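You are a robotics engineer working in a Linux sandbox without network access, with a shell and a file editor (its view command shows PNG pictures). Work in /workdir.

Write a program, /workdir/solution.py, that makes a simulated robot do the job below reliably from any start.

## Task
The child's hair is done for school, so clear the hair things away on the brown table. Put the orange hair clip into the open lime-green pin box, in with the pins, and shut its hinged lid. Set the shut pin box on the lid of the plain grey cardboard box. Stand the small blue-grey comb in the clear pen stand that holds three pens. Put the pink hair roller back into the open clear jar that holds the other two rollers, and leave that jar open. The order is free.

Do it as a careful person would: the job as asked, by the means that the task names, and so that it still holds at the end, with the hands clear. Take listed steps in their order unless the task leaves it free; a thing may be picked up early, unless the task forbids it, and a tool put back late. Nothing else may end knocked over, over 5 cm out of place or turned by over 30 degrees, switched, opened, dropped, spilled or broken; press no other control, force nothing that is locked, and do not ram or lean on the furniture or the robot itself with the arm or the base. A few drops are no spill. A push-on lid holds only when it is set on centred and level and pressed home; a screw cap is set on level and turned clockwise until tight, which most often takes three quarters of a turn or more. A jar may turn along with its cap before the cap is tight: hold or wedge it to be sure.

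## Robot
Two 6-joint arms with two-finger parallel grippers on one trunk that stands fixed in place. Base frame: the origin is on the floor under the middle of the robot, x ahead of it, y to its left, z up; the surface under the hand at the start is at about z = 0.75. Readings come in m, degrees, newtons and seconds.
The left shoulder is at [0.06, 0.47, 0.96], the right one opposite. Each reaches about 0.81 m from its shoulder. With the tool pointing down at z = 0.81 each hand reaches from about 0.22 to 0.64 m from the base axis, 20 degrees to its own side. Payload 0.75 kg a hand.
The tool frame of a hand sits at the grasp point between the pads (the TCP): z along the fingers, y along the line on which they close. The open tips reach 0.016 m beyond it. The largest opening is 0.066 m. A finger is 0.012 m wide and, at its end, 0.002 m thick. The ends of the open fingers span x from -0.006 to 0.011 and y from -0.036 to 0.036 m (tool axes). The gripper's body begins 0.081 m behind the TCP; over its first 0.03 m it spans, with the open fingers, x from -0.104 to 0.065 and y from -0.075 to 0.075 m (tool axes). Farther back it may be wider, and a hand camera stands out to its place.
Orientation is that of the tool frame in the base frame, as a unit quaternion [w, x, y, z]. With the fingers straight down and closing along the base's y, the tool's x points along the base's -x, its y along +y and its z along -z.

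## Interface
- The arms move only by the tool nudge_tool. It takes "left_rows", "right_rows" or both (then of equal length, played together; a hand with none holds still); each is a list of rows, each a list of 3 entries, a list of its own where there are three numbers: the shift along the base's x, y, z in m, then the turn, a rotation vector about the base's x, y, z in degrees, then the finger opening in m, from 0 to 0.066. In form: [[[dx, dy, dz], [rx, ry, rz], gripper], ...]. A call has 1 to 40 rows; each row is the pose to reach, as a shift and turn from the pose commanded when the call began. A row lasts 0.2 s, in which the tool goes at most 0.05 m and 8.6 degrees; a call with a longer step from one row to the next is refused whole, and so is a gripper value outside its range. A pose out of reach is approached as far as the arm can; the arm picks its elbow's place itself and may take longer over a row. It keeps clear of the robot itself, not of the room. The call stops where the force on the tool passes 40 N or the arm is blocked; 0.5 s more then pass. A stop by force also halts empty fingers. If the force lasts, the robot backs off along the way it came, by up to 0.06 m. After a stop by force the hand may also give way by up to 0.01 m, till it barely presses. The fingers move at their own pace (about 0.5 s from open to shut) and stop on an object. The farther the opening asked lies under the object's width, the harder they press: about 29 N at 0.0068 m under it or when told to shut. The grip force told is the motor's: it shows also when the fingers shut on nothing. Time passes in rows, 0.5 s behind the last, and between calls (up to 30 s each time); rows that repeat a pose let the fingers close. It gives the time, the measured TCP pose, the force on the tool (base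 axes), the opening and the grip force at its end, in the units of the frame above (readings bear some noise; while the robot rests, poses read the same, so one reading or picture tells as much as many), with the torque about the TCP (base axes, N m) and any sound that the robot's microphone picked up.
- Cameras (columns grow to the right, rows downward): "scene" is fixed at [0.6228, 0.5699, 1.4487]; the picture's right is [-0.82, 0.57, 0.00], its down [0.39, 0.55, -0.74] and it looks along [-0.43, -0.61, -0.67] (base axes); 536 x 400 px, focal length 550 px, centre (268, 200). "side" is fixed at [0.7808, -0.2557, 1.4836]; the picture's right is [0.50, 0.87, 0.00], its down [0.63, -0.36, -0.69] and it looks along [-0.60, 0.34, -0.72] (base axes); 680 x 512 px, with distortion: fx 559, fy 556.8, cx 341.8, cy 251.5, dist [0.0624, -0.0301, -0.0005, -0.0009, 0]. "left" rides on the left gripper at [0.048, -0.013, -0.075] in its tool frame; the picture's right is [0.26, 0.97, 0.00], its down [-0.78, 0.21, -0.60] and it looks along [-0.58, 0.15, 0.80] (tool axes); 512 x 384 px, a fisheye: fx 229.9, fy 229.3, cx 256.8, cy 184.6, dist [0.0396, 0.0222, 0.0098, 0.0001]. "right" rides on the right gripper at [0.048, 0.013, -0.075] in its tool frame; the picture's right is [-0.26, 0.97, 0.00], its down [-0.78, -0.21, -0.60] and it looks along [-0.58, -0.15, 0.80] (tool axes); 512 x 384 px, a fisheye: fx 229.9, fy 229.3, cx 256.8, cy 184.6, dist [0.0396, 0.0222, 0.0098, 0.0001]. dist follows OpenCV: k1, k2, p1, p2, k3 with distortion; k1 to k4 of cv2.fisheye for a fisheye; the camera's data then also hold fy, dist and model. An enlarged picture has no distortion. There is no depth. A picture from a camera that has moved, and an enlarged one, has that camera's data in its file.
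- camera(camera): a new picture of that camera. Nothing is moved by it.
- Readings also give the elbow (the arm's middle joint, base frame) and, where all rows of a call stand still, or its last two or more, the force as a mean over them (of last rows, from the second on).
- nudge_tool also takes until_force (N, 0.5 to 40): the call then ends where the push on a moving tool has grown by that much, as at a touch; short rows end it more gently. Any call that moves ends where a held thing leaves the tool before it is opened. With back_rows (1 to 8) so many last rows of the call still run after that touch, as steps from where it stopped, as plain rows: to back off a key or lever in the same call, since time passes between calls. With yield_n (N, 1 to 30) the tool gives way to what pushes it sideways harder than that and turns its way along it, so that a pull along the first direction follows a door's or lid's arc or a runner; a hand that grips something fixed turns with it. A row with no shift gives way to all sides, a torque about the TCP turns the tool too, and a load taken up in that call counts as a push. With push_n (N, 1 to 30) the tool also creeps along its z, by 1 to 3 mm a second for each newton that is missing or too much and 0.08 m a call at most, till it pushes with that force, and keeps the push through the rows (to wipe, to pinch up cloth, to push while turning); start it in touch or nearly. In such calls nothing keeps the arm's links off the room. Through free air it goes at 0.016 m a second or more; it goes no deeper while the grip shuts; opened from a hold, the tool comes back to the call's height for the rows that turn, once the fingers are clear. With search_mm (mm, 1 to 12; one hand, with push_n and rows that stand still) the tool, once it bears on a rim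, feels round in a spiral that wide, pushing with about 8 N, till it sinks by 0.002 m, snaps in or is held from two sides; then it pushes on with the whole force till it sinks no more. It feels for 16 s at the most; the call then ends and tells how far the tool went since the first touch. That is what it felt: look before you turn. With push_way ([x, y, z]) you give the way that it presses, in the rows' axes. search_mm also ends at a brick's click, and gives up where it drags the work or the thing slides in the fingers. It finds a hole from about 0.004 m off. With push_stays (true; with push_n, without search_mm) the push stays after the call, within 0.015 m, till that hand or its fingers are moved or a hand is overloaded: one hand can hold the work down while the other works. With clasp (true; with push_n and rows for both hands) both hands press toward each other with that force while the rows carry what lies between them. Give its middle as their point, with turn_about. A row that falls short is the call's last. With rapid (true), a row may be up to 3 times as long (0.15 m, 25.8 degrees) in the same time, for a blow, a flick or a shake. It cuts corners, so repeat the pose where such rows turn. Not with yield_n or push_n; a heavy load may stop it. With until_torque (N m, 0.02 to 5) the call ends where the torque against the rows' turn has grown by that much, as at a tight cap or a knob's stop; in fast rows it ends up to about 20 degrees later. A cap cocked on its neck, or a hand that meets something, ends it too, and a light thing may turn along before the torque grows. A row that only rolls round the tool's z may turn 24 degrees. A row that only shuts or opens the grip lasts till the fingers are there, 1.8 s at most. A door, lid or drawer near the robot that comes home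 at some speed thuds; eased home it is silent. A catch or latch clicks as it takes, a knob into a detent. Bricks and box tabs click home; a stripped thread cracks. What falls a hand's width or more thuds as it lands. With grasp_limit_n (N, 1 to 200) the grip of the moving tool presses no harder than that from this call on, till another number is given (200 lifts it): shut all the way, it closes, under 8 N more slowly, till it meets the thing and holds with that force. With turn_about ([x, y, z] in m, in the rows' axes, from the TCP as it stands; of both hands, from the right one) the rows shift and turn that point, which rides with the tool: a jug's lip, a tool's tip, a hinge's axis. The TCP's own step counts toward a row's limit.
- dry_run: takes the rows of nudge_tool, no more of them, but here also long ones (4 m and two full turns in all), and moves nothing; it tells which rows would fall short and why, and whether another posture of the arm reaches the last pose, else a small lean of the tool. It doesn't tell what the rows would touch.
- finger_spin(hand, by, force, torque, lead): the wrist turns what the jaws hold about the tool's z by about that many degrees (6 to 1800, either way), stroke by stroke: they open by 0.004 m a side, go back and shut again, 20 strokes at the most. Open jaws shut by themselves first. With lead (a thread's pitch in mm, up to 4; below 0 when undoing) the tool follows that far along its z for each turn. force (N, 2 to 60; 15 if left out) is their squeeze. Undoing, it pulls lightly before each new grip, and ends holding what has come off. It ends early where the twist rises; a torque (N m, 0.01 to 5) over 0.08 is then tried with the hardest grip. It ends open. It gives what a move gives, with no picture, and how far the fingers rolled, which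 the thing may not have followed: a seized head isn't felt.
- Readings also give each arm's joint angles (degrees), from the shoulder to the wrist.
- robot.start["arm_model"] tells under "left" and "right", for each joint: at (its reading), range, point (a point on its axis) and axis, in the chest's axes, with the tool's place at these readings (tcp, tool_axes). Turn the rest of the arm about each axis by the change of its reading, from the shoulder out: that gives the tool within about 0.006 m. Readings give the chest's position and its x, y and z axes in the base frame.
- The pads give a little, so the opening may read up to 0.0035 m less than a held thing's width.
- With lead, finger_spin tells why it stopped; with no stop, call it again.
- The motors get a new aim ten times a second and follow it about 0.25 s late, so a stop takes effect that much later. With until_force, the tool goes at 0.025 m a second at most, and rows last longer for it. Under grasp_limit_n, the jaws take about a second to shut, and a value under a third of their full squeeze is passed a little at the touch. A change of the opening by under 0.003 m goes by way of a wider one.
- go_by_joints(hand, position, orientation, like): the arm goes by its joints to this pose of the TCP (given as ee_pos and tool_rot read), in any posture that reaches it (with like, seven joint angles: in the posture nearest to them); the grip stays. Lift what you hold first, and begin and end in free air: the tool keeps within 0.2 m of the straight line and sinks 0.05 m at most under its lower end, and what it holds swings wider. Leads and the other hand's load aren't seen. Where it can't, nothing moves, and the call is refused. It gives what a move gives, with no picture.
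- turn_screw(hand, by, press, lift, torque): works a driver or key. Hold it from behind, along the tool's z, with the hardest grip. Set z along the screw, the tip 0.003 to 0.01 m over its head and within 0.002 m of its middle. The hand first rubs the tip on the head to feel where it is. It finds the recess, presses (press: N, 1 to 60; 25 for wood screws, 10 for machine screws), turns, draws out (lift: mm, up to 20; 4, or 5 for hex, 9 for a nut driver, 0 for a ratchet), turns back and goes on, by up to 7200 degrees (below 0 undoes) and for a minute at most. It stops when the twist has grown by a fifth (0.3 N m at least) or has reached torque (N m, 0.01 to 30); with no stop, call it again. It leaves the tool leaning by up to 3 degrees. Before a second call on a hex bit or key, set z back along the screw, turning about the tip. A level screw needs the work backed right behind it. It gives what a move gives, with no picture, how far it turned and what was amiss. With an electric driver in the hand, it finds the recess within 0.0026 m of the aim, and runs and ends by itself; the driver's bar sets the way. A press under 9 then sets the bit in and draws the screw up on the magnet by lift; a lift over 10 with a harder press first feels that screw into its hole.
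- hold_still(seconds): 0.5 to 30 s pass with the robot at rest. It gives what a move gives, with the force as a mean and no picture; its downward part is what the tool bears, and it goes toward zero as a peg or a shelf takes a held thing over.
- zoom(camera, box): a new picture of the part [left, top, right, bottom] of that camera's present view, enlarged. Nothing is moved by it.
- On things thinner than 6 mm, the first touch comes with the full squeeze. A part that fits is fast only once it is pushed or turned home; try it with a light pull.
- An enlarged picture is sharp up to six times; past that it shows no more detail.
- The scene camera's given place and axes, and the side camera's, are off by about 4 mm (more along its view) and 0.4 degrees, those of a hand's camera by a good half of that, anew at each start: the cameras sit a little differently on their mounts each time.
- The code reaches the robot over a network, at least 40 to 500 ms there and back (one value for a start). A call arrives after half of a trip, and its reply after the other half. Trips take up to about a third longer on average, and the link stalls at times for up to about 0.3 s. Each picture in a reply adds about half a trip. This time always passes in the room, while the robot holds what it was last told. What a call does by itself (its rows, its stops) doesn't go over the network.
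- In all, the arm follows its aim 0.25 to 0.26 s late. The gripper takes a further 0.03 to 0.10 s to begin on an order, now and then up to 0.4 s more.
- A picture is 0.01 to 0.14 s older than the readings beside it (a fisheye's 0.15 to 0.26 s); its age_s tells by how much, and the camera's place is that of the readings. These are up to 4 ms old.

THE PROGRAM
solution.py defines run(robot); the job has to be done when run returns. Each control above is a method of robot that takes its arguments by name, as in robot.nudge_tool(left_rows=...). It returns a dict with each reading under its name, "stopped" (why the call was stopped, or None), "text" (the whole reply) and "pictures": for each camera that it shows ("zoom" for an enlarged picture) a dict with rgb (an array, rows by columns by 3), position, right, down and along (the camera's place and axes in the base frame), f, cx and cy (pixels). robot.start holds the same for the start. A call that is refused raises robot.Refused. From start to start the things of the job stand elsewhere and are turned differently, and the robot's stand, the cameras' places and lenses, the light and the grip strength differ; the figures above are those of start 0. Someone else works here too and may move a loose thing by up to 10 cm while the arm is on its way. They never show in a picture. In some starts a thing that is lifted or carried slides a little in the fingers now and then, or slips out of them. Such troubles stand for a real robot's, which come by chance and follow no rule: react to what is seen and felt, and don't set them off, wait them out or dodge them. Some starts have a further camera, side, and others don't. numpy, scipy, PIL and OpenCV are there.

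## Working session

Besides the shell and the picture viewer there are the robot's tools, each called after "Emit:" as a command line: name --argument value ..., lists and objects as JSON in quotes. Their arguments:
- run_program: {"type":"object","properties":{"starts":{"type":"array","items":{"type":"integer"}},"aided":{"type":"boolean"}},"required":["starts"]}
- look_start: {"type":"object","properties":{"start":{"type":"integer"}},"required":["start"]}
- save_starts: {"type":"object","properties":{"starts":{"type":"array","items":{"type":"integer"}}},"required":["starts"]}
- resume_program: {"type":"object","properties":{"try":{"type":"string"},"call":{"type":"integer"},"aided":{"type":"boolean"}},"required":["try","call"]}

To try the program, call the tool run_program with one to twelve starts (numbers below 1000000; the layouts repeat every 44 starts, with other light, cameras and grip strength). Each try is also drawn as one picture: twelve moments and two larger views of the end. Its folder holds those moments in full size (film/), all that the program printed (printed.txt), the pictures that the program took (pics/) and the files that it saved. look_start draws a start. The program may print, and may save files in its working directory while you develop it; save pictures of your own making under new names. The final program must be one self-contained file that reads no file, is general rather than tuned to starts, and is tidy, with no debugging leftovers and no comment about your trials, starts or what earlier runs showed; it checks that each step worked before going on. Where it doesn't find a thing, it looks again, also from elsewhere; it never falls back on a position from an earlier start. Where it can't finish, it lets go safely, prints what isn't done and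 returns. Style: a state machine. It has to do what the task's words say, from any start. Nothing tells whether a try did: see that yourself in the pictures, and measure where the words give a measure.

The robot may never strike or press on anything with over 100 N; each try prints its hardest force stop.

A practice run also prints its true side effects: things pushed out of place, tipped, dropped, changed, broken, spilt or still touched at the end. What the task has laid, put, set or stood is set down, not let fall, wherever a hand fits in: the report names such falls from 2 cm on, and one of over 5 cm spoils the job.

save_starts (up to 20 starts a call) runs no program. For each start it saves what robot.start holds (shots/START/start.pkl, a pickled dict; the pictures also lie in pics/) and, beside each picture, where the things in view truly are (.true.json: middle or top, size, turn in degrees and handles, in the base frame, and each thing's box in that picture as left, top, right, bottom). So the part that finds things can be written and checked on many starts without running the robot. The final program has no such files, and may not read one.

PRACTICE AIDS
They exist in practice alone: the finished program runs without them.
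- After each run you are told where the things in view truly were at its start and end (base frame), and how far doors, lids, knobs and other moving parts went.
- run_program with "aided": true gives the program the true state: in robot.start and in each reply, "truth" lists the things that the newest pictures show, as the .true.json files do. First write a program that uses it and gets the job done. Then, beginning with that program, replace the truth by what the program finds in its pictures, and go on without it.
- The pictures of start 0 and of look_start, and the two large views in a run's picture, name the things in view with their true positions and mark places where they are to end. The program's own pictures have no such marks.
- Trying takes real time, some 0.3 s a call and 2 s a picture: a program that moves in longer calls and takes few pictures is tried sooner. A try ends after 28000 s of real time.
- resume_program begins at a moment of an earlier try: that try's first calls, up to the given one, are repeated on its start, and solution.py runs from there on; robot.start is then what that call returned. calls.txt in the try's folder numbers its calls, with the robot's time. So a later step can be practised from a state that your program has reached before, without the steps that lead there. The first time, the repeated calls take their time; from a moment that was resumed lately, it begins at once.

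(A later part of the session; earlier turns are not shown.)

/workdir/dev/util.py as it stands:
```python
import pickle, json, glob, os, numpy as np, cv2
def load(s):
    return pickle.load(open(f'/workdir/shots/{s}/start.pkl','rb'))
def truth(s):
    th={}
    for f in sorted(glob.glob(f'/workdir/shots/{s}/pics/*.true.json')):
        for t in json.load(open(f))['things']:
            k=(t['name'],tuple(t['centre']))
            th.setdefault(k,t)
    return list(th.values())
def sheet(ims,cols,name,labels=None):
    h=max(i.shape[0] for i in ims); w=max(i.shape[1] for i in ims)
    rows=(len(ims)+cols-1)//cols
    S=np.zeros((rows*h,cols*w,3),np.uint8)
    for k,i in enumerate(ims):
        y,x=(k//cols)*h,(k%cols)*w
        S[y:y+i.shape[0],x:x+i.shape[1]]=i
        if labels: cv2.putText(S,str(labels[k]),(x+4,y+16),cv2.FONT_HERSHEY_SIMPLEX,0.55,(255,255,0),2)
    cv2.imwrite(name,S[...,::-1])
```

View /workdir/v/a.png

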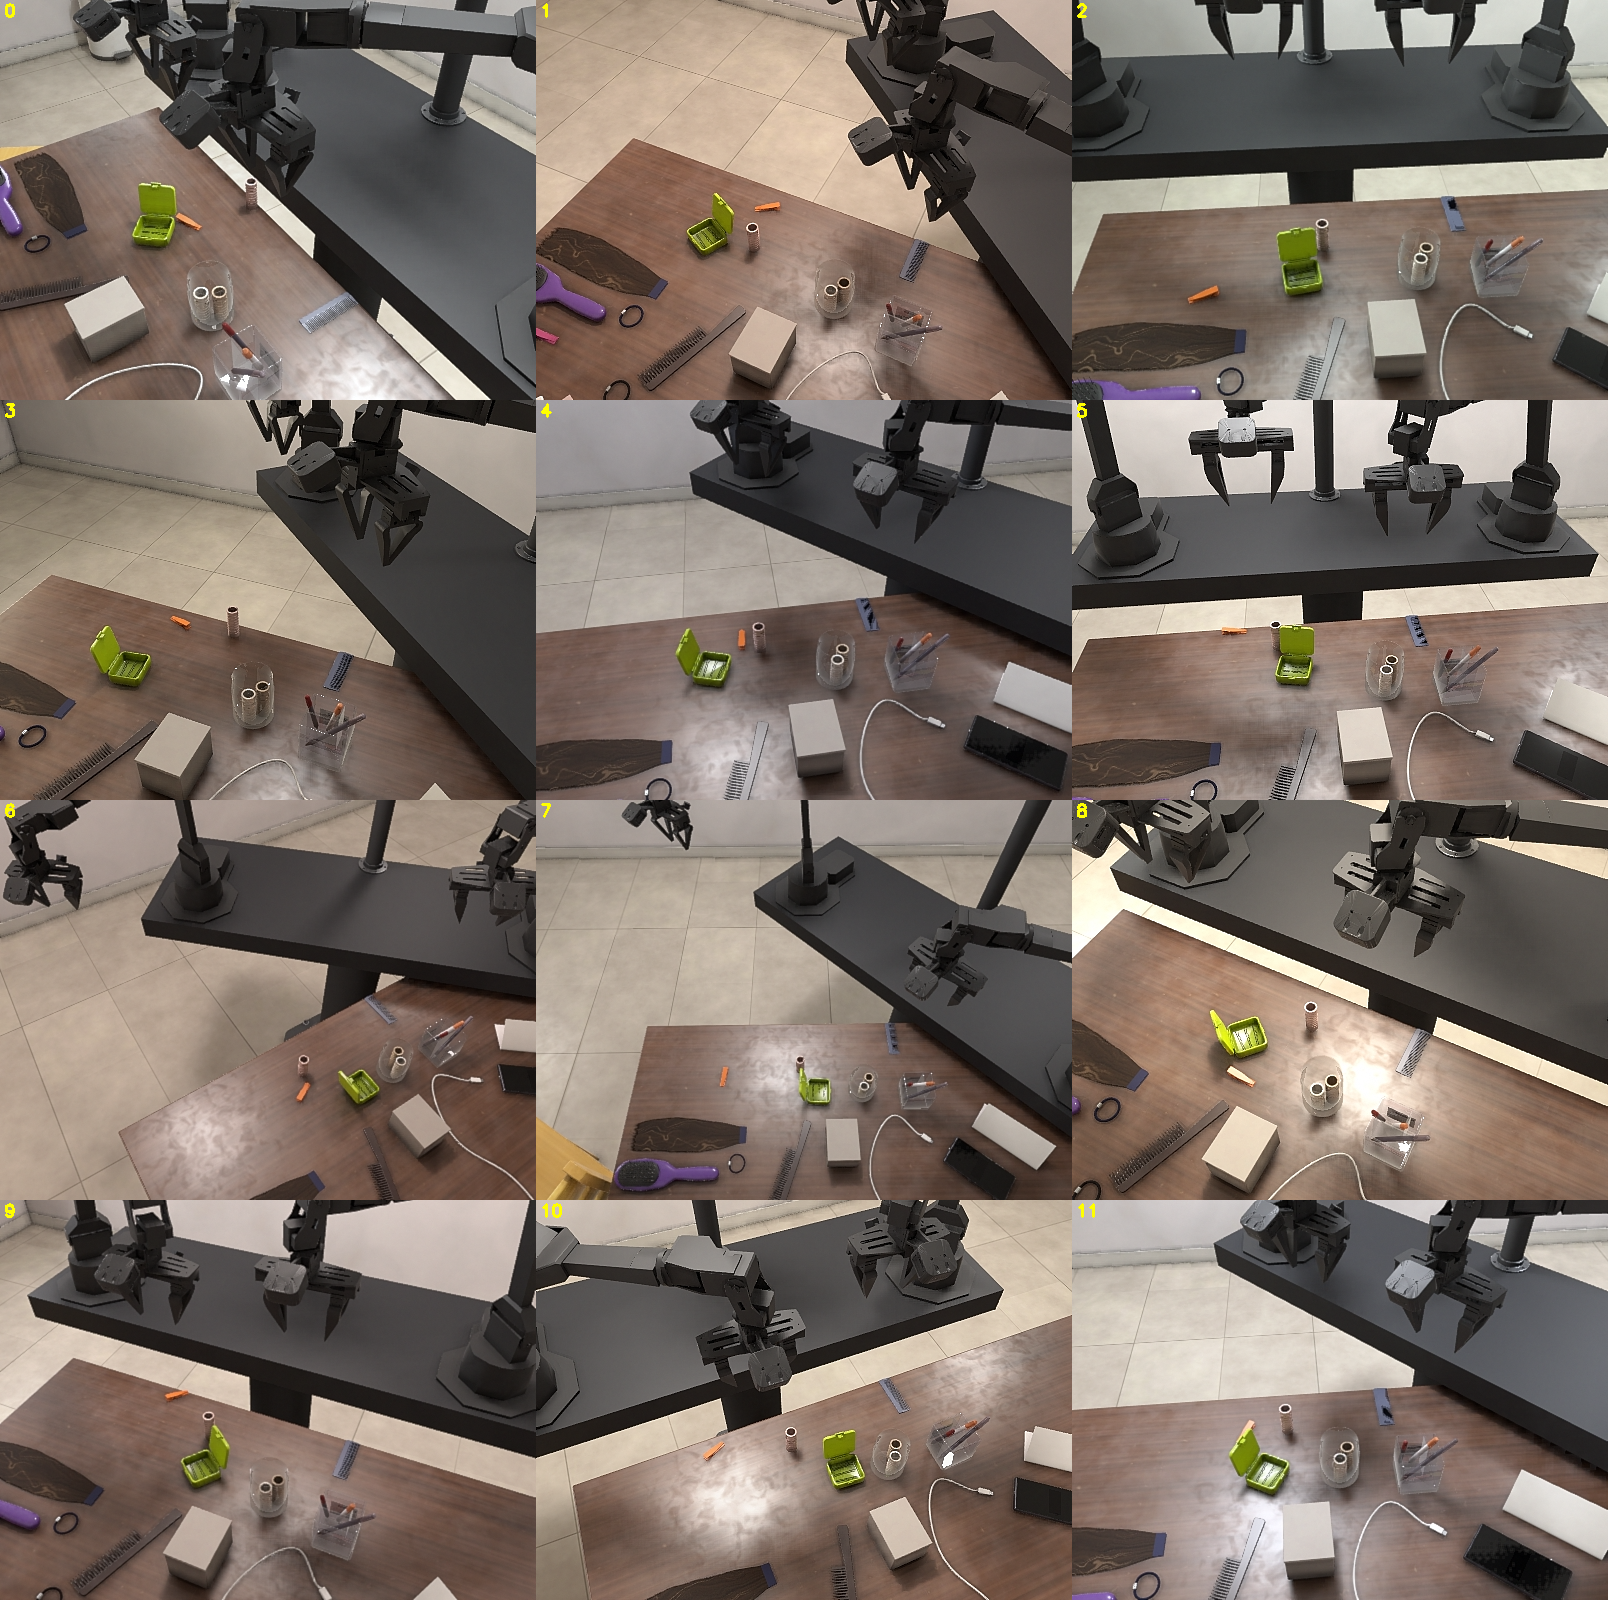

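Emit:
save_starts --starts '[20,21,22,23,24,25,26,27,28,29,30,31,32,33,34,35,36,37,38,39]'

```text
shots/20: start.pkl, pics/000_scene.true.json, pics/000_right.true.json, pics/000_left.true.json, pics/000_side.true.json
shots/21: start.pkl, pics/000_scene.true.json, pics/000_right.true.json, pics/000_left.true.json, pics/000_side.true.json
shots/22: start.pkl, pics/000_scene.true.json, pics/000_right.true.json, pics/000_left.true.json, pics/000_side.true.json
shots/23: start.pkl, pics/000_scene.true.json, pics/000_right.true.json, pics/000_left.true.json, pics/000_side.true.json
shots/24: start.pkl, pics/000_scene.true.json, pics/000_right.true.json, pics/000_left.true.json, pics/000_side.true.json
shots/25: start.pkl, pics/000_scene.true.json, pics/000_right.true.json, pics/000_left.true.json, pics/000_side.true.json
shots/26: start.pkl, pics/000_scene.true.json, pics/000_right.true.json, pics/000_left.true.json, pics/000_side.true.json
shots/27: start.pkl, pics/000_scene.true.json, pics/000_right.true.json, pics/000_left.true.json, pics/000_side.true.json
shots/28: start.pkl, pics/000_scene.true.json, pics/000_right.true.json, pics/000_left.true.json, pics/000_side.true.json
shots/29: start.pkl, pics/000_scene.true.json, pics/000_right.true.json, pics/000_left.true.json, pics/000_side.true.json
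shots/30: start.pkl, pics/000_scene.true.json, pics/000_right.true.json, pics/000_left.true.json, pics/000_side.true.json
shots/31: start.pkl, pics/000_scene.true.json, pics/000_right.true.json, pics/000_left.true.json, pics/000_side.true.json
shots/32: start.pkl, pics/000_scene.true.json, pics/000_right.true.json, pics/000_left.true.json, pics/000_side.true.json
shots/33: start.pkl, pics/000_scene.true.json, pics/000_right.true.json, pics/000_left.true.json, pics/000_side.true.json
shots/34: start.pkl, pics/000_scene.true.json, pics/000_right.true.json, pics/000_left.true.json, pics/000_side.true.json
shots/35: start.pkl, pics/000_scene.true.json, pics/000_right.true.json, pics/000_left.true.json, pics/000_side.true.json
shots/36: start.pkl, pics/000_scene.true.json, pics/000_right.true.json, pics/000_left.true.json, pics/000_side.true.json
shots/37: start.pkl, pics/000_scene.true.json, pics/000_right.true.json, pics/000_left.true.json, pics/000_side.true.json
shots/38: start.pkl, pics/000_scene.true.json, pics/000_right.true.json, pics/000_left.true.json, pics/000_side.true.json
shots/39: start.pkl, pics/000_scene.true.json, pics/000_right.true.json, pics/000_left.true.json, pics/000_side.true.json
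```

Emit:
save_starts --starts '[40,41,42,43,44,45,46,47,48,49,50,51,52,53,54,55,56,57,58,59]'

```text
shots/40: start.pkl, pics/000_scene.true.json, pics/000_right.true.json, pics/000_left.true.json, pics/000_side.true.json
shots/41: start.pkl, pics/000_scene.true.json, pics/000_right.true.json, pics/000_left.true.json, pics/000_side.true.json
shots/42: start.pkl, pics/000_scene.true.json, pics/000_right.true.json, pics/000_left.true.json, pics/000_side.true.json
shots/43: start.pkl, pics/000_scene.true.json, pics/000_right.true.json, pics/000_left.true.json, pics/000_side.true.json
shots/44: start.pkl, pics/000_scene.true.json, pics/000_right.true.json, pics/000_left.true.json, pics/000_side.true.json
shots/45: start.pkl, pics/000_scene.true.json, pics/000_right.true.json, pics/000_left.true.json, pics/000_side.true.json
shots/46: start.pkl, pics/000_scene.true.json, pics/000_right.true.json, pics/000_left.true.json, pics/000_side.true.json
shots/47: start.pkl, pics/000_scene.true.json, pics/000_right.true.json, pics/000_left.true.json, pics/000_side.true.json
shots/48: start.pkl, pics/000_scene.true.json, pics/000_right.true.json, pics/000_left.true.json, pics/000_side.true.json
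shots/49: start.pkl, pics/000_scene.true.json, pics/000_right.true.json, pics/000_left.true.json, pics/000_side.true.json
shots/50: start.pkl, pics/000_scene.true.json, pics/000_right.true.json, pics/000_left.true.json, pics/000_side.true.json
shots/51: start.pkl, pics/000_scene.true.json, pics/000_right.true.json, pics/000_left.true.json, pics/000_side.true.json
shots/52: start.pkl, pics/000_scene.true.json, pics/000_right.true.json, pics/000_left.true.json, pics/000_side.true.json
shots/53: start.pkl, pics/000_scene.true.json, pics/000_right.true.json, pics/000_left.true.json, pics/000_side.true.json
shots/54: start.pkl, pics/000_scene.true.json, pics/000_right.true.json, pics/000_left.true.json, pics/000_side.true.json
shots/55: start.pkl, pics/000_scene.true.json, pics/000_right.true.json, pics/000_left.true.json, pics/000_side.true.json
shots/56: start.pkl, pics/000_scene.true.json, pics/000_right.true.json, pics/000_left.true.json, pics/000_side.true.json
shots/57: start.pkl, pics/000_scene.true.json, pics/000_right.true.json, pics/000_left.true.json, pics/000_side.true.json
shots/58: start.pkl, pics/000_scene.true.json, pics/000_right.true.json, pics/000_left.true.json, pics/000_side.true.json
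shots/59: start.pkl, pics/000_scene.true.json, pics/000_right.true.json, pics/000_left.true.json, pics/000_side.true.json
```

```bash
cd /workdir/dev; python3 -c "
from util import *
for s in range(60):
    T=truth(s); d=load(s)
    g={}
    for t in T: g.setdefault(t['name'],[]).append(t)
    def f(n):
        if n not in g: return '   --   '
        t=g[n][0]; return '%.3f,%.3f,%4.0f'%(t['centre'][0],t['centre'][1],t['yaw'])
    r=[t for t in g['hair roller'] if t['foot_top_z'][0]<0.752]
    print(s,'side' in d['pictures'],'| comb',f('fine comb'),'| jar',f('roller jar'),'| box',f('pin box'),'| clip',f('orange hair clip'),'| rol',[(t['centre'][:2],t['tilt']) for t in r],'| R',np.round(d['right_ee_pos'],2),'L',np.round(d['left_ee_pos'],2))
sheet([load(s)['pictures']['side']['rgb'] for s in range(6)],3,'../v/a.png',range(6))
sheet([load(s)['pictures'][c]['rgb'] for s in range(6) for c in ('left','right')],4,'../v/b.png')
"
```

```text
0 True | comb 0.251,0.200, -90 | jar 0.400,0.100, -90 | box 0.397,-0.107, 137 | clip 0.334,-0.096, -64 | rol [([0.213, -0.072], 0)] | R [ 0.33 -0.14  1.02] L [0.33 0.14 1.02]
1 True | comb 0.284,0.001, -45 | jar 0.460,0.035, -45 | box 0.636,-0.175, 109 | clip 0.506,-0.211, 165 | rol [([0.556, -0.128], 0)] | R [ 0.3  -0.18  1.11] L [0.35 0.07 1.02]
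2 True | comb 0.301,0.250, -90 | jar 0.450,0.150, -90 | box 0.447,-0.046,  98 | clip 0.469,-0.210, 107 | rol [([0.37, -0.007], 0)] | R [ 0.27 -0.1   1.09] L [0.32 0.16 1.1 ]
3 True | comb 0.284,0.071, -45 | jar 0.460,0.106, -45 | box 0.627,-0.067,-125 | clip 0.509,-0.167, 116 | rol [([0.423, -0.096], 0)] | R [ 0.32 -0.16  1.1 ] L [0.31 0.17 1.08]
4 True | comb 0.284,0.001, -45 | jar 0.460,0.035, -45 | box 0.582,-0.148,-153 | clip 0.491,-0.158,  41 | rol [([0.486, -0.116], 0)] | R [ 0.35 -0.22  1.05] L [0.35 0.06 1.02]
5 True | comb 0.301,0.150, -90 | jar 0.450,0.050, -90 | box 0.396,-0.111,  78 | clip 0.265,-0.233, -91 | rol [([0.319, -0.142], 0)] | R [ 0.31 -0.17  1.08] L [0.34 0.09 1.02]
6 True | comb 0.284,0.072, -45 | jar 0.460,0.106, -45 | box 0.522,0.042,-135 | clip 0.559,-0.080, -16 | rol [([0.51, -0.091], 0)] | R [ 0.35 -0.69  1.01] L [0.3  0.19 1.1 ]
7 True | comb 0.248,0.036, -45 | jar 0.424,0.071, -45 | box 0.505,-0.002,-138 | clip 0.646,-0.206,-143 | rol [([0.491, -0.08], 0)] | R [ 0.33 -0.71  1.05] L [0.27 0.1  1.06]
8 True | comb 0.251,0.100, -90 | jar 0.400,0.000, -90 | box 0.359,-0.170,-131 | clip 0.428,-0.140, -93 | rol [([0.282, -0.084], 0)] | R [ 0.34 -0.24  1.11] L [0.29 0.05 1.05]
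9 True | comb 0.301,0.250, -90 | jar 0.450,0.150, -90 | box 0.436,0.007,  51 | clip 0.273,-0.139, -35 | rol [([0.35, -0.018], 0)] | R [ 0.34 -0.1   1.02] L [0.32 0.16 1.04]
10 True | comb 0.301,0.250, -90 | jar 0.450,0.150, -90 | box 0.434,0.065,  85 | clip 0.285,-0.158, -63 | rol [([0.337, -0.01], 0)] | R [ 0.35 -0.07  1.02] L [0.31 0.18 1.09]
11 True | comb 0.284,0.001, -45 | jar 0.460,0.036, -45 | box 0.545,-0.055,-164 | clip 0.504,-0.155,-166 | rol [([0.446, -0.102], 0)] | R [ 0.32 -0.15  1.03] L [0.33 0.12 1.02]
12 True | comb 0.251,0.200, -90 | jar 0.400,0.100, -90 | box 0.432,-0.003,  86 | clip 0.375,-0.285,-152 | rol [([0.292, 0.074], 0)] | R [ 0.27 -0.1   1.07] L [0.36 0.21 1.02]
13 True | comb 0.284,0.071, -45 | jar 0.460,0.106, -45 | box 0.577,-0.020, -11 | clip 0.472,-0.111, -41 | rol [([0.399, -0.086], 0)] | R [ 0.28 -0.09  1.09] L [0.32 0.15 1.02]
14 True | comb 0.251,0.200, -90 | jar 0.400,0.100, -90 | box 0.378,-0.046,  43 | clip 0.377,-0.177,-176 | rol [([0.249, 0.016], 0)] | R [ 0.27 -0.1   1.08] L [0.32 0.16 1.11]
15 True | comb 0.251,0.200, -90 | jar 0.400,0.100, -90 | box 0.415,-0.081,  25 | clip 0.451,-0.162, -97 | rol [([0.312, -0.008], 0)] | R [ 0.33 -0.13  1.02] L [0.32 0.16 1.06]
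16 True | comb 0.251,0.200, -90 | jar 0.400,0.100, -90 | box 0.308,-0.132, 108 | clip 0.430,-0.106, 165 | rol [([0.226, -0.026], 0)] | R [ 0.31 -0.17  1.11] L [0.33 0.13 1.05]
17 True | comb 0.248,0.107, -45 | jar 0.424,0.141, -45 | box 0.558,0.030, -61 | clip 0.442,-0.100,-122 | rol [([0.489, -0.051], 0)] | R [ 0.33 -0.12  1.02] L [0.36 0.21 1.05]
18 True | comb 0.284,0.001, -45 | jar 0.460,0.035, -45 | box 0.541,-0.047,-142 | clip 0.663,-0.113,   2 | rol [([0.55, -0.146], 0)] | R [ 0.32 -0.16  1.06] L [0.28 0.08 1.08]
19 True | comb 0.284,0.001, -45 | jar 0.460,0.035, -45 | box 0.646,-0.164, -18 | clip 0.595,-0.201, -27 | rol [([0.477, -0.148], 0)] | R [ 0.37 -0.2   1.02] L [0.28 0.08 1.05]
20 True | comb 0.284,0.001, -45 | jar 0.460,0.035, -45 | box 0.537,-0.033, 121 | clip 0.659,-0.223,-172 | rol [([0.457, -0.088], 0)] | R [ 0.32 -0.73  1.07] L [0.33 0.12 1.02]
21 True | comb 0.251,0.100, -90 | jar 0.400,0.000, -90 | box 0.332,-0.167, 105 | clip 0.397,-0.188,  66 | rol [([0.232, -0.18], 0)] | R [ 0.36 -0.27  1.09] L [0.35 0.03 1.02]
22 True | comb 0.251,0.200, -90 | jar 0.400,0.100, -90 | box 0.375,-0.130,-155 | clip 0.233,-0.108,  90 | rol [([0.257, -0.018], 0)] | R [ 0.26 -0.12  1.08] L [0.33 0.13 1.02]
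23 True | comb 0.301,0.350, -90 | jar 0.450,0.250, -90 | box 0.465,-0.047,-115 | clip 0.300,-0.037,  49 | rol [([0.329, 0.125], 0)] | R [ 0.29 -0.04  1.05] L [0.33 0.26 1.06]
24 True | comb 0.319,0.036, -45 | jar 0.495,0.071, -45 | box 0.606,-0.109, 168 | clip 0.656,-0.175,-142 | rol [([0.449, -0.148], 0)] | R [ 0.31 -0.74  1.01] L [0.27 0.1  1.08]
25 True | comb 0.319,0.036, -45 | jar 0.495,0.071, -45 | box 0.552,-0.139,  26 | clip 0.617,-0.232,  83 | rol [([0.45, -0.018], 0)] | R [ 0.3  -0.74  1.09] L [0.28 0.07 1.08]
26 True | comb 0.319,0.036, -45 | jar 0.495,0.071, -45 | box 0.574,-0.046,  78 | clip 0.539,-0.113, 132 | rol [([0.515, -0.001], 0)] | R [ 0.27 -0.12  1.09] L [0.26 0.12 1.09]
27 True | comb 0.284,0.071, -45 | jar 0.460,0.106, -45 | box 0.515,-0.047,  59 | clip 0.532,-0.163, 131 | rol [([0.445, 0.009], 0)] | R [ 0.27 -0.12  1.07] L [0.26 0.12 1.09]
28 True | comb 0.248,0.036, -45 | jar 0.424,0.071, -45 | box 0.425,-0.047,-164 | clip 0.534,-0.105,  51 | rol [([0.51, -0.143], 0)] | R [ 0.32 -0.72  1.07] L [0.34 0.1  1.02]
29 True | comb 0.284,0.071, -45 | jar 0.460,0.106, -45 | box 0.441,-0.073, -27 | clip 0.481,-0.134, -78 | rol [([0.496, 0.021], 0)] | R [ 0.33 -0.14  1.05] L [0.33 0.14 1.02]
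30 True | comb 0.248,0.036, -45 | jar 0.424,0.071, -45 | box 0.578,-0.092, 131 | clip 0.514,-0.185,-101 | rol [([0.521, -0.06], 0)] | R [ 0.31 -0.18  1.07] L [0.33 0.14 1.06]
31 True | comb 0.284,0.071, -45 | jar 0.460,0.106, -45 | box 0.510,-0.067,  68 | clip 0.569,-0.183,-113 | rol [([0.41, 0.017], 0)] | R [ 0.33 -0.14  1.03] L [0.34 0.11 1.02]
32 True | comb 0.319,0.036, -45 | jar 0.495,0.071, -45 | box 0.592,-0.169, -42 | clip 0.555,-0.240,-153 | rol [([0.511, -0.027], 0)] | R [ 0.35 -0.23  1.07] L [0.35 0.08 1.02]
33 True | comb 0.248,0.036, -45 | jar 0.424,0.071, -45 | box 0.568,-0.073, 149 | clip 0.532,-0.160,-175 | rol [([0.457, -0.124], 0)] | R [ 0.31 -0.18  1.12] L [0.27 0.12 1.09]
34 True | comb 0.248,0.036, -45 | jar 0.424,0.071, -45 | box 0.487,-0.017, 152 | clip 0.592,-0.275, 160 | rol [([0.434, -0.088], 0)] | R [ 0.32 -0.72  1.01] L [0.31 0.16 1.07]
35 True | comb 0.248,0.107, -45 | jar 0.424,0.141, -45 | box 0.495,-0.003, -75 | clip 0.665,-0.156, 157 | rol [([0.358, -0.006], 0)] | R [ 0.35 -0.69  1.01] L [0.27 0.11 1.08]
36 True | comb 0.248,0.036, -45 | jar 0.424,0.071, -45 | box 0.522,-0.093,  47 | clip 0.599,-0.198,-159 | rol [([0.46, -0.157], 0)] | R [ 0.31 -0.17  1.12] L [0.34 0.1  1.02]
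37 True | comb 0.284,0.071, -45 | jar 0.460,0.106, -45 | box 0.536,-0.120,-153 | clip 0.595,-0.244, 124 | rol [([0.378, -0.073], 0)] | R [ 0.35 -0.22  1.07] L [0.34 0.1  1.05]
38 True | comb 0.284,0.071, -45 | jar 0.460,0.106, -45 | box 0.515,-0.131, 111 | clip 0.521,-0.022, 138 | rol [([0.375, 0.0], 0)] | R [ 0.31 -0.18  1.07] L [0.26 0.12 1.08]
39 True | comb 0.284,0.001, -45 | jar 0.460,0.036, -45 | box 0.549,-0.066,  28 | clip 0.485,-0.165,-173 | rol [([0.517, -0.143], 0)] | R [ 0.32 -0.16  1.05] L [0.34 0.1  1.02]
40 True | comb 0.251,0.200, -90 | jar 0.400,0.100, -90 | box 0.409,-0.003,-138 | clip 0.233,-0.163,  56 | rol [([0.211, -0.023], 0)] | R [ 0.27 -0.11  1.09] L [0.31 0.17 1.08]
41 True | comb 0.248,0.036, -45 | jar 0.424,0.071, -45 | box 0.453,-0.087,-116 | clip 0.556,-0.218,  -1 | rol [([0.354, -0.048], 0)] | R [ 0.31 -0.73  1.06] L [0.34 0.1  1.02]
42 True | comb 0.251,0.200, -90 | jar 0.400,0.100, -90 | box 0.425,-0.041, 172 | clip 0.258,-0.165,  51 | rol [([0.227, -0.06], 0)] | R [ 0.28 -0.08  1.05] L [0.33 0.12 1.02]
43 True | comb 0.284,0.001, -45 | jar 0.460,0.035, -45 | box 0.652,-0.120,  33 | clip 0.539,-0.093,-124 | rol [([0.481, -0.064], 0)] | R [ 0.36 -0.22  1.05] L [0.28 0.09 1.07]
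44 True | comb 0.251,0.200, -90 | jar 0.400,0.100, -90 | box 0.397,-0.107, 137 | clip 0.334,-0.096, -64 | rol [([0.213, -0.072], 0)] | R [ 0.33 -0.13  1.06] L [0.33 0.14 1.02]
45 True | comb 0.284,0.001, -45 | jar 0.460,0.035, -45 | box 0.636,-0.175, 109 | clip 0.506,-0.211, 165 | rol [([0.556, -0.128], 0)] | R [ 0.42 -0.29  1.03] L [0.34 0.08 1.02]
46 True | comb 0.301,0.250, -90 | jar 0.450,0.150, -90 | box 0.447,-0.046,  98 | clip 0.469,-0.210, 107 | rol [([0.37, -0.007], 0)] | R [ 0.33 -0.12  1.05] L [0.41 0.24 1.02]
47 True | comb 0.284,0.071, -45 | jar 0.460,0.106, -45 | box 0.627,-0.067,-125 | clip 0.509,-0.167, 116 | rol [([0.423, -0.096], 0)] | R [ 0.27 -0.11  1.09] L [0.27 0.1  1.09]
48 True | comb 0.284,0.001, -45 | jar 0.460,0.036, -45 | box 0.582,-0.148,-153 | clip 0.491,-0.158,  41 | rol [([0.487, -0.116], 0)] | R [ 0.38 -0.25  1.03] L [0.27 0.1  1.06]
49 True | comb 0.301,0.150, -90 | jar 0.450,0.050, -90 | box 0.396,-0.111,  78 | clip 0.265,-0.233, -91 | rol [([0.319, -0.142], 0)] | R [ 0.31 -0.17  1.09] L [0.35 0.07 1.02]
50 True | comb 0.284,0.071, -45 | jar 0.460,0.106, -45 | box 0.522,0.042,-135 | clip 0.559,-0.081, -16 | rol [([0.51, -0.091], 0)] | R [ 0.33 -0.13  1.02] L [0.37 0.19 1.03]
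51 True | comb 0.248,0.036, -45 | jar 0.424,0.071, -45 | box 0.505,-0.002,-138 | clip 0.646,-0.206,-143 | rol [([0.491, -0.08], 0)] | R [ 0.34 -0.1   1.02] L [0.32 0.16 1.08]
52 True | comb 0.251,0.100, -90 | jar 0.400,0.000, -90 | box 0.359,-0.170,-131 | clip 0.428,-0.140, -93 | rol [([0.282, -0.084], 0)] | R [ 0.3  -0.18  1.09] L [0.35 0.05 1.02]
53 True | comb 0.301,0.250, -90 | jar 0.450,0.150, -90 | box 0.436,0.007,  51 | clip 0.273,-0.139, -35 | rol [([0.35, -0.018], 0)] | R [ 0.28 -0.05  1.08] L [0.31 0.16 1.07]
54 True | comb 0.301,0.250, -90 | jar 0.450,0.150, -90 | box 0.434,0.065,  85 | clip 0.285,-0.158, -63 | rol [([0.337, -0.01], 0)] | R [ 0.28 -0.08  1.09] L [0.36 0.21 1.06]
55 True | comb 0.284,0.001, -45 | jar 0.460,0.036, -45 | box 0.545,-0.055,-164 | clip 0.504,-0.155,-166 | rol [([0.446, -0.102], 0)] | R [ 0.37 -0.2   1.03] L [0.32 0.14 1.02]
56 True | comb 0.251,0.200, -90 | jar 0.400,0.100, -90 | box 0.432,-0.003,  86 | clip 0.375,-0.285,-152 | rol [([0.292, 0.074], 0)] | R [ 0.33 -0.14  1.06] L [0.32 0.15 1.02]
57 True | comb 0.284,0.071, -45 | jar 0.460,0.106, -45 | box 0.577,-0.020, -11 | clip 0.472,-0.111, -41 | rol [([0.399, -0.086], 0)] | R [ 0.34 -0.1   1.02] L [0.39 0.23 1.03]
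58 True | comb 0.251,0.200, -90 | jar 0.400,0.100, -90 | box 0.378,-0.046,  43 | clip 0.377,-0.177,-176 | rol [([0.249, 0.016], 0)] | R [ 0.26 -0.12  1.1 ] L [0.27 0.12 1.1 ]
59 True | comb 0.251,0.200, -90 | jar 0.400,0.100, -90 | box 0.415,-0.081,  25 | clip 0.451,-0.162, -97 | rol [([0.312, -0.008], 0)] | R [ 0.32 -0.15  1.03] L [0.32 0.15 1.03]
```

View /workdir/v/a.png

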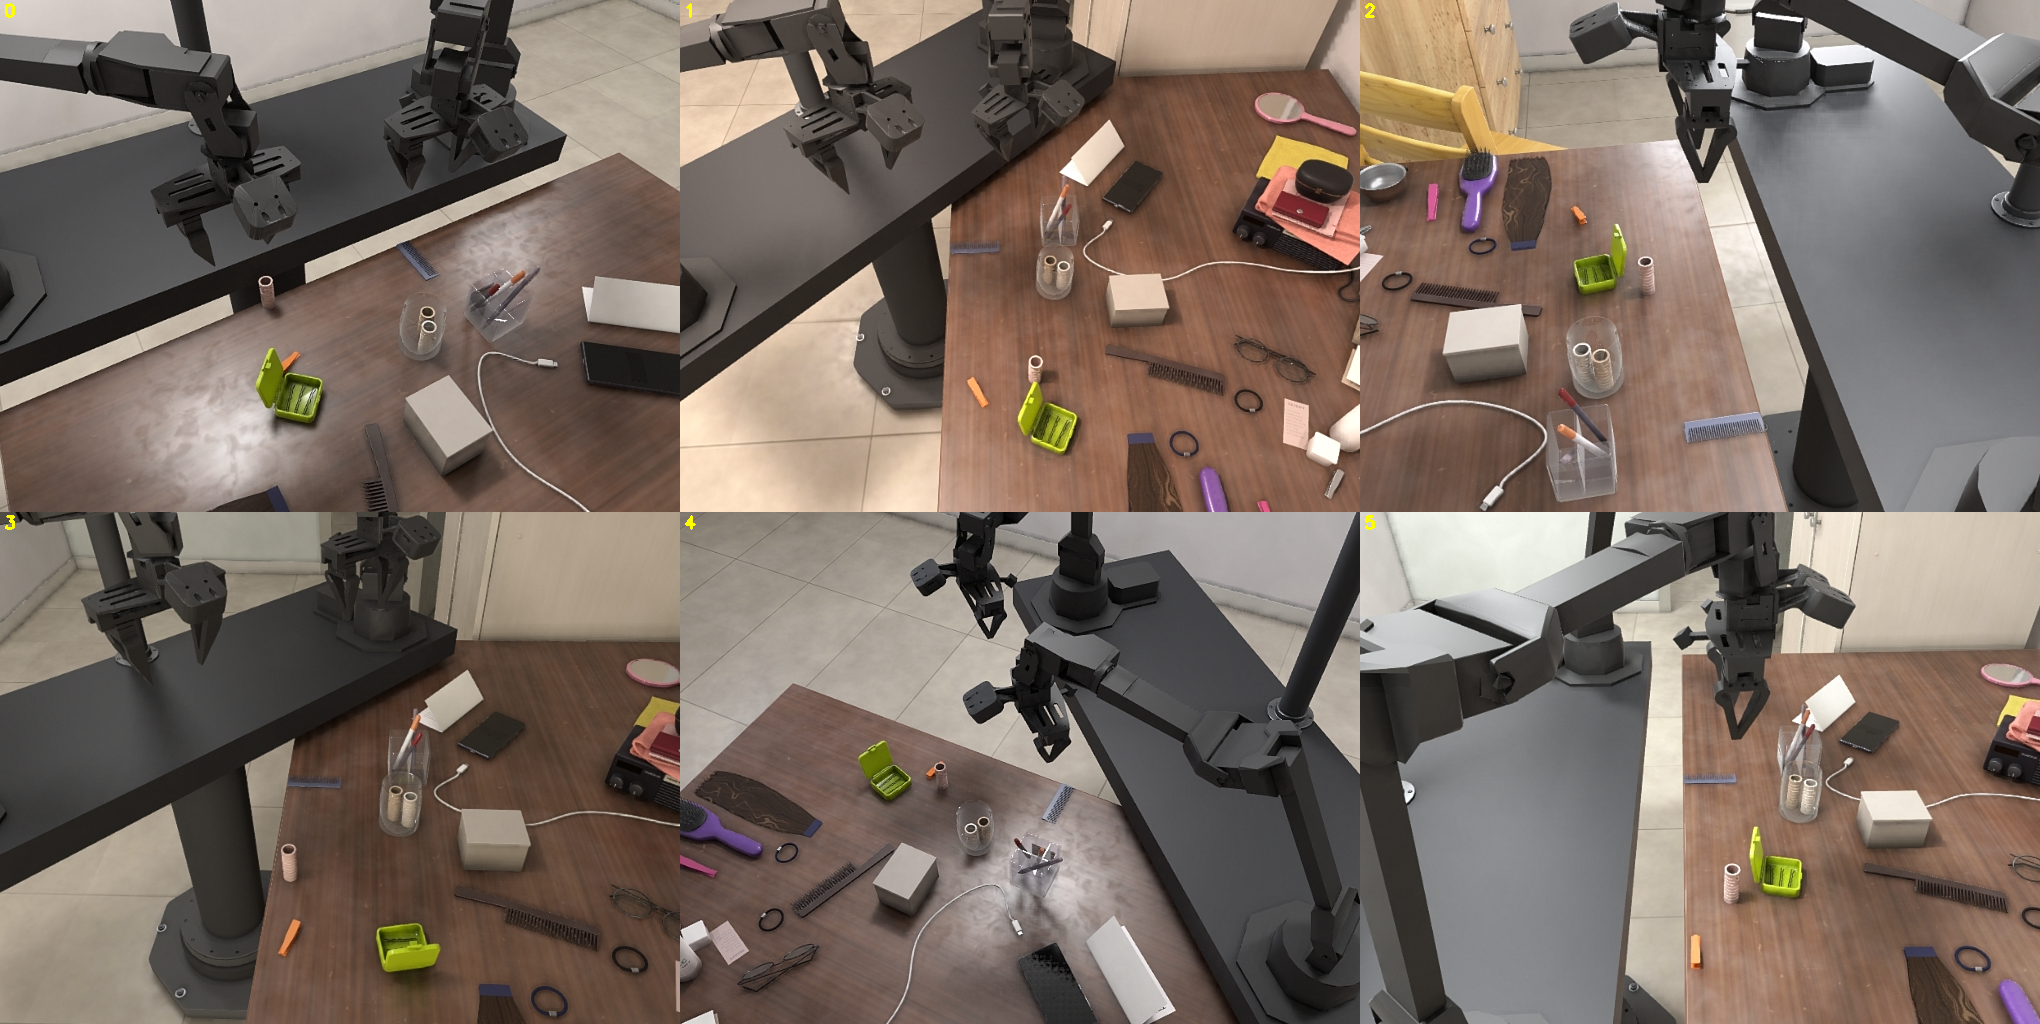

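View /workdir/v/b.png

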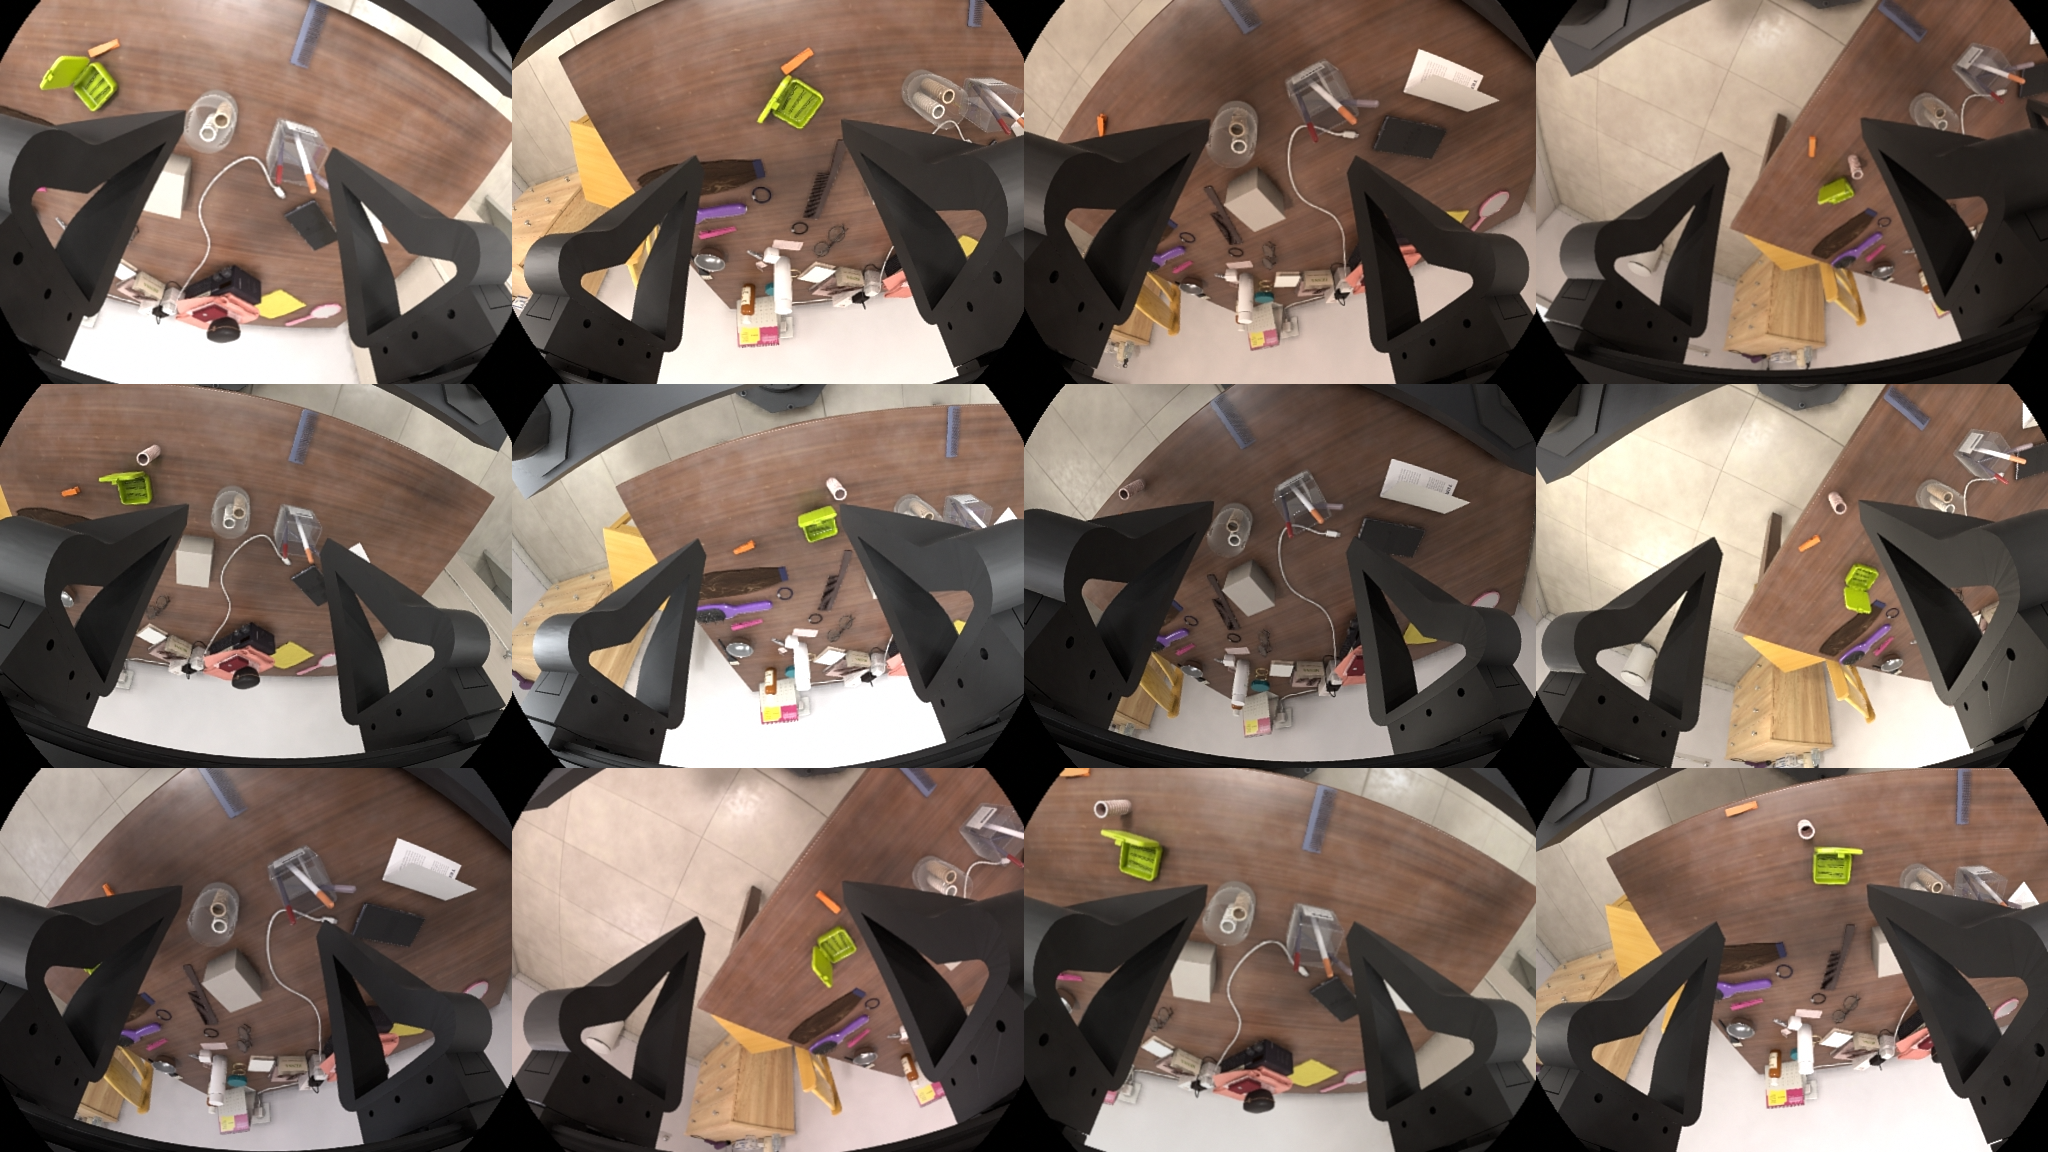

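```bash
cd /workdir; cat > solution.py <<'EOF'
import numpy as np, pickle, time, os, sys
def run(robot):
    print(os.getcwd(), sys.version, os.cpu_count())
    print([m for m in dir(robot) if not m.startswith('_')])
    st=robot.start
    print(st.keys())
    print(type(st['truth']), st['truth'] if isinstance(st['truth'],list) else st['truth'].keys())
    for cam in ('scene','side'):
        r=robot.camera(camera=cam)
        print(r.keys()); print(r['text'])
        tr=r['truth']
        things=tr if isinstance(tr,list) else tr.get('things',tr.get(cam))
        if isinstance(things,dict): things=things['things']
        for t in things:
            if t['name'] in ('pin box','orange hair clip','fine comb','pen stand','roller jar'):
                l,tp,rr,b=t['box']; cx,cy=(l+rr)/2,(tp+b)/2
                H,W=r['pictures'][cam]['rgb'].shape[:2]
                w=W/5.2; h=H/5.2
                if t['name']=='pin box': cy-=10
                box=[int(max(0,cx-w/2)),int(max(0,cy-h/2)),int(min(W,cx+w/2)),int(min(H,cy+h/2))]
                z=robot.zoom(camera=cam,box=box)
                p=z['pictures']['zoom']
                print(t['name'],box,{k:(v.shape if k=='rgb' else v) for k,v in p.items()})
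EOF
```

```text
(no output)
```

Emit:
run_program --starts '[2]' --aided true

```text
start 2: the program crashed; ended at 0 s after 1 calls; force stops 0; side effects: none; picture: runs/004_start2/film.png
truly, at the start (base frame, m): orange hair clip middle [0.469, -0.21, 0.751], turned 107.0 degrees; pin box middle [0.447, -0.046, 0.76], turned 98.0 degrees; pin box lid middle [0.407, -0.051, 0.799], turned to 101.1 degrees (shut 0.0, open 115.0); gift box lid middle [0.59, 0.09, 0.811], turned -90.0 degrees; fine comb middle [0.301, 0.25, 0.751], turned -90.0 degrees; pen stand middle [0.47, 0.28, 0.788], turned -90.0 degrees; hair roller middle [0.37, -0.007, 0.78], turned 98.0 degrees; roller jar middle [0.45, 0.15, 0.794], turned -90.0 degrees; pen middle [0.463, 0.253, 0.811], turned -91.0 degrees; hair roller middle [0.443, 0.163, 0.784], turned -145.0 degrees; pen middle [0.463, 0.286, 0.812], turned -87.0 degrees; hair roller middle [0.466, 0.15, 0.784], turned -145.0 degrees; pen middle [0.48, 0.292, 0.808], turned -89.0 degrees; hair pin middle [0.433, -0.048, 0.755], turned 103.0 degrees; hair pin middle [0.447, -0.046, 0.755], turned 98.0 degrees; hair pin middle [0.461, -0.044, 0.755], turned 93.0 degrees
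truly, at the end (base frame, m): orange hair clip middle [0.469, -0.21, 0.751], turned 107.0 degrees; pin box middle [0.447, -0.046, 0.76], turned 98.0 degrees; pin box lid middle [0.407, -0.051, 0.799], turned to 101.1 degrees (shut 0.0, open 115.0); gift box lid middle [0.59, 0.09, 0.811], turned -90.0 degrees; fine comb middle [0.301, 0.25, 0.751], turned -90.0 degrees; pen stand middle [0.47, 0.28, 0.788], turned -90.0 degrees; hair roller middle [0.37, -0.007, 0.78], turned 98.0 degrees; roller jar middle [0.45, 0.15, 0.794], turned -90.0 degrees; pen middle [0.463, 0.253, 0.811], turned -91.0 degrees; hair roller middle [0.443, 0.163, 0.784], turned -145.0 degrees; pen middle [0.463, 0.286, 0.812], turned -87.0 degrees; hair roller middle [0.466, 0.15, 0.784], turned -145.0 degrees; pen middle [0.48, 0.292, 0.808], turned -89.0 degrees; hair pin middle [0.433, -0.048, 0.755], turned 103.0 degrees; hair pin middle [0.447, -0.046, 0.755], turned 98.0 degrees; hair pin middle [0.461, -0.044, 0.755], turned 93.0 degrees
truly, parts that move: pin box lid turns from 0 (shut) to 115 (open) degrees: 101.1 at the start, 101.1 to 101.1 on the way, 101.1 at the end
_z': [0.75, 0.77]}, {'name': 'pin box lid', 'centre': [0.407, -0.051, 0.799], 'handles': [[0.402, -0.052, 0.831]], 'moves': 'turns', 'axis': [0.14, -0.99, 0.0], 'pivot': [0.417, -0.05, 0.77], 'now': 101.1, 'shut_open': [0.0, 115.0]}, {'name': 'gift box lid', 'centre': [0.59, 0.09, 0.811], 'size': [0.072, 0.092, 0.005], 'yaw': -90.0, 'tilt': 0, 'foot_top_z': [0.808, 0.813]}, {'name': 'fine comb', 'centre': [0.301, 0.25, 0.751], 'size': [0.029, 0.003, 0.098], 'yaw': -90.0, 'tilt': 90, 'foot_top_z': [0.75, 0.753]}, {'name': 'pen stand', 'centre': [0.47, 0.28, 0.788], 'size': [0.069, 0.069, 0.077], 'yaw': -90.0, 'tilt':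 0, 'foot_top_z': [0.75, 0.827]}, {'name': 'hair roller', 'centre': [0.37, -0.007, 0.78], 'size': [0.022, 0.021, 0.06], 'yaw': 98.0, 'tilt': 0, 'foot_top_z': [0.75, 0.81]}, {'name': 'roller jar', 'centre': [0.45, 0.15, 0.794], 'size': [0.067, 0.067, 0.089], 'yaw': -90.0, 'tilt': 0, 'foot_top_z': [0.75, 0.839]}, {'name': 'pen', 'centre': [0.463, 0.253, 0.811], 'size': [0.008, 0.008, 0.122], 'yaw': -91.0, 'tilt': 21, 'foot_top_z': [0.753, 0.87]}, {'name': 'hair roller', 'centre': [0.443, 0.163, 0.784], 'size': [0.022, 0.021, 0.06], 'yaw': -145.0, 'tilt': 0, 'foot_top_z': [0.754, 0.814]}, {'name': 'pen', 'centre': [0.463, 0.286, 0.812], 'size': [0.008, 0.008, 0.126], 'yaw': -87.0, 'tilt': 23, 'foot_top_z': [0.752, 0.873]}, {'name': 'hair roller', 'centre': [0.466, 0.15, 0.784], 'size': [0.022, 0.021, 0.06], 'yaw': -145.0, 'tilt': 0, 'foot_top_z': [0.754, 0.814]}, {'name': 'pen', 'centre': [0.48, 0.292, 0.808], 'size': [0.008, 0.008, 0.135], 'yaw': -89.0, 'tilt': 38, 'foot_top_z': [0.752, 0.864]}, {'name': 'hair pin', 'centre': [0.433, -0.048, 0.755], 'size': [0.046, 0.005, 0.002], 'yaw': 103.0, 'tilt': 0, 'foot_top_z': [0.754, 0.756]}, {'name': 'hair pin', 'centre': [0.447, -0.046, 0.755], 'size': [0.046, 0.005, 0.002], 'yaw': 98.0, 'tilt': 0, 'foot_top_z': [0.754, 0.756]}, {'name': 'hair pin', 'centre': [0.461, -0.044, 0.755], 'size': [0.046, 0.005, 0.002], 'yaw': 93.0, 'tilt': 0, 'foot_top_z': [0.754, 0.756]}]
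dict_keys(['stopped', 'text', 'taken', 'truth', 'pictures'])
taken
Traceback (most recent call last):
  File "solution.py", line 16, in run
    l,tp,rr,b=t['box']; cx,cy=(l+rr)/2,(tp+b)/2
              ~^^^^^^^
KeyError: 'box'
```

```bash
cd /workdir; head -c 600 runs/004_start2/printed.txt; ls -R runs/004_start2 | head -30; cat > solution.py <<'EOF'
import numpy as np, pickle, time, os, sys
def run(robot):
    st=robot.start
    things=st['truth']
    for cam in ('scene','side'):
        p=st['pictures'][cam]
        H,W=p['rgb'].shape[:2]
        for t in things:
            if t['name'] in ('pin box','orange hair clip','fine comb','pen stand','roller jar'):
                c=np.array(t['centre'])
                if t['name']=='pin box': c[2]+=0.02
                d=c-p['position']; cx=p['cx']+p['f']*d@p['right']/(d@p['along']); cy=p['cy']+p['f']*d@p['down']/(d@p['along'])
                w=W/5.2; h=H/5.2
                box=[int(max(0,cx-w/2)),int(max(0,cy-h/2)),int(min(W,cx+w/2)),int(min(H,cy+h/2))]
                z=robot.zoom(camera=cam,box=box)
                q=z['pictures']['zoom']
                print(t['name'],box,{k:(v.shape if k=='rgb' else v) for k,v in q.items() if k in('rgb','f','cx','cy','along')})
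EOF
```

```text
/workdir/runs/004_start2 3.13.15 (main, Aug  5 2026, 12:25:43) [GCC 15.3.0] 2
['Refused', 'start']
dict_keys(['stopped', 'text', 't', 'left_ee_pos', 'left_tool_rot', 'left_wrist_force', 'left_torque', 'left_opening', 'left_grip_force', 'left_joint angles', 'left_elbow', 'right_ee_pos', 'right_tool_rot', 'right_wrist_force', 'right_torque', 'right_opening', 'right_grip_force', 'right_joint angles', 'right_elbow', 'chest position', 'chest axes', 'truth', 'pictures', 'arm_model'])
<class 'list'> [{'name': 'orange hair clip', 'centre': [0.469, -0.21, 0.751], 'size': [0.05, 0.012, 0.002], 'yaw': 10runs/004_start2:
calls.txt
film
film.png
pics
printed.txt
solution.py

runs/004_start2/film:
00_0s.png
01_0s.png
02_0s.png
03_0s.png
04_0s.png
05_0s.png
06_0s.png
07_0s.png
08_0s.png
09_0s.png
10_0s.png
11_0s.png

runs/004_start2/pics:
000_left.json
000_left.png
000_right.json
000_right.png
000_scene.json
000_scene.png
000_side.json
```

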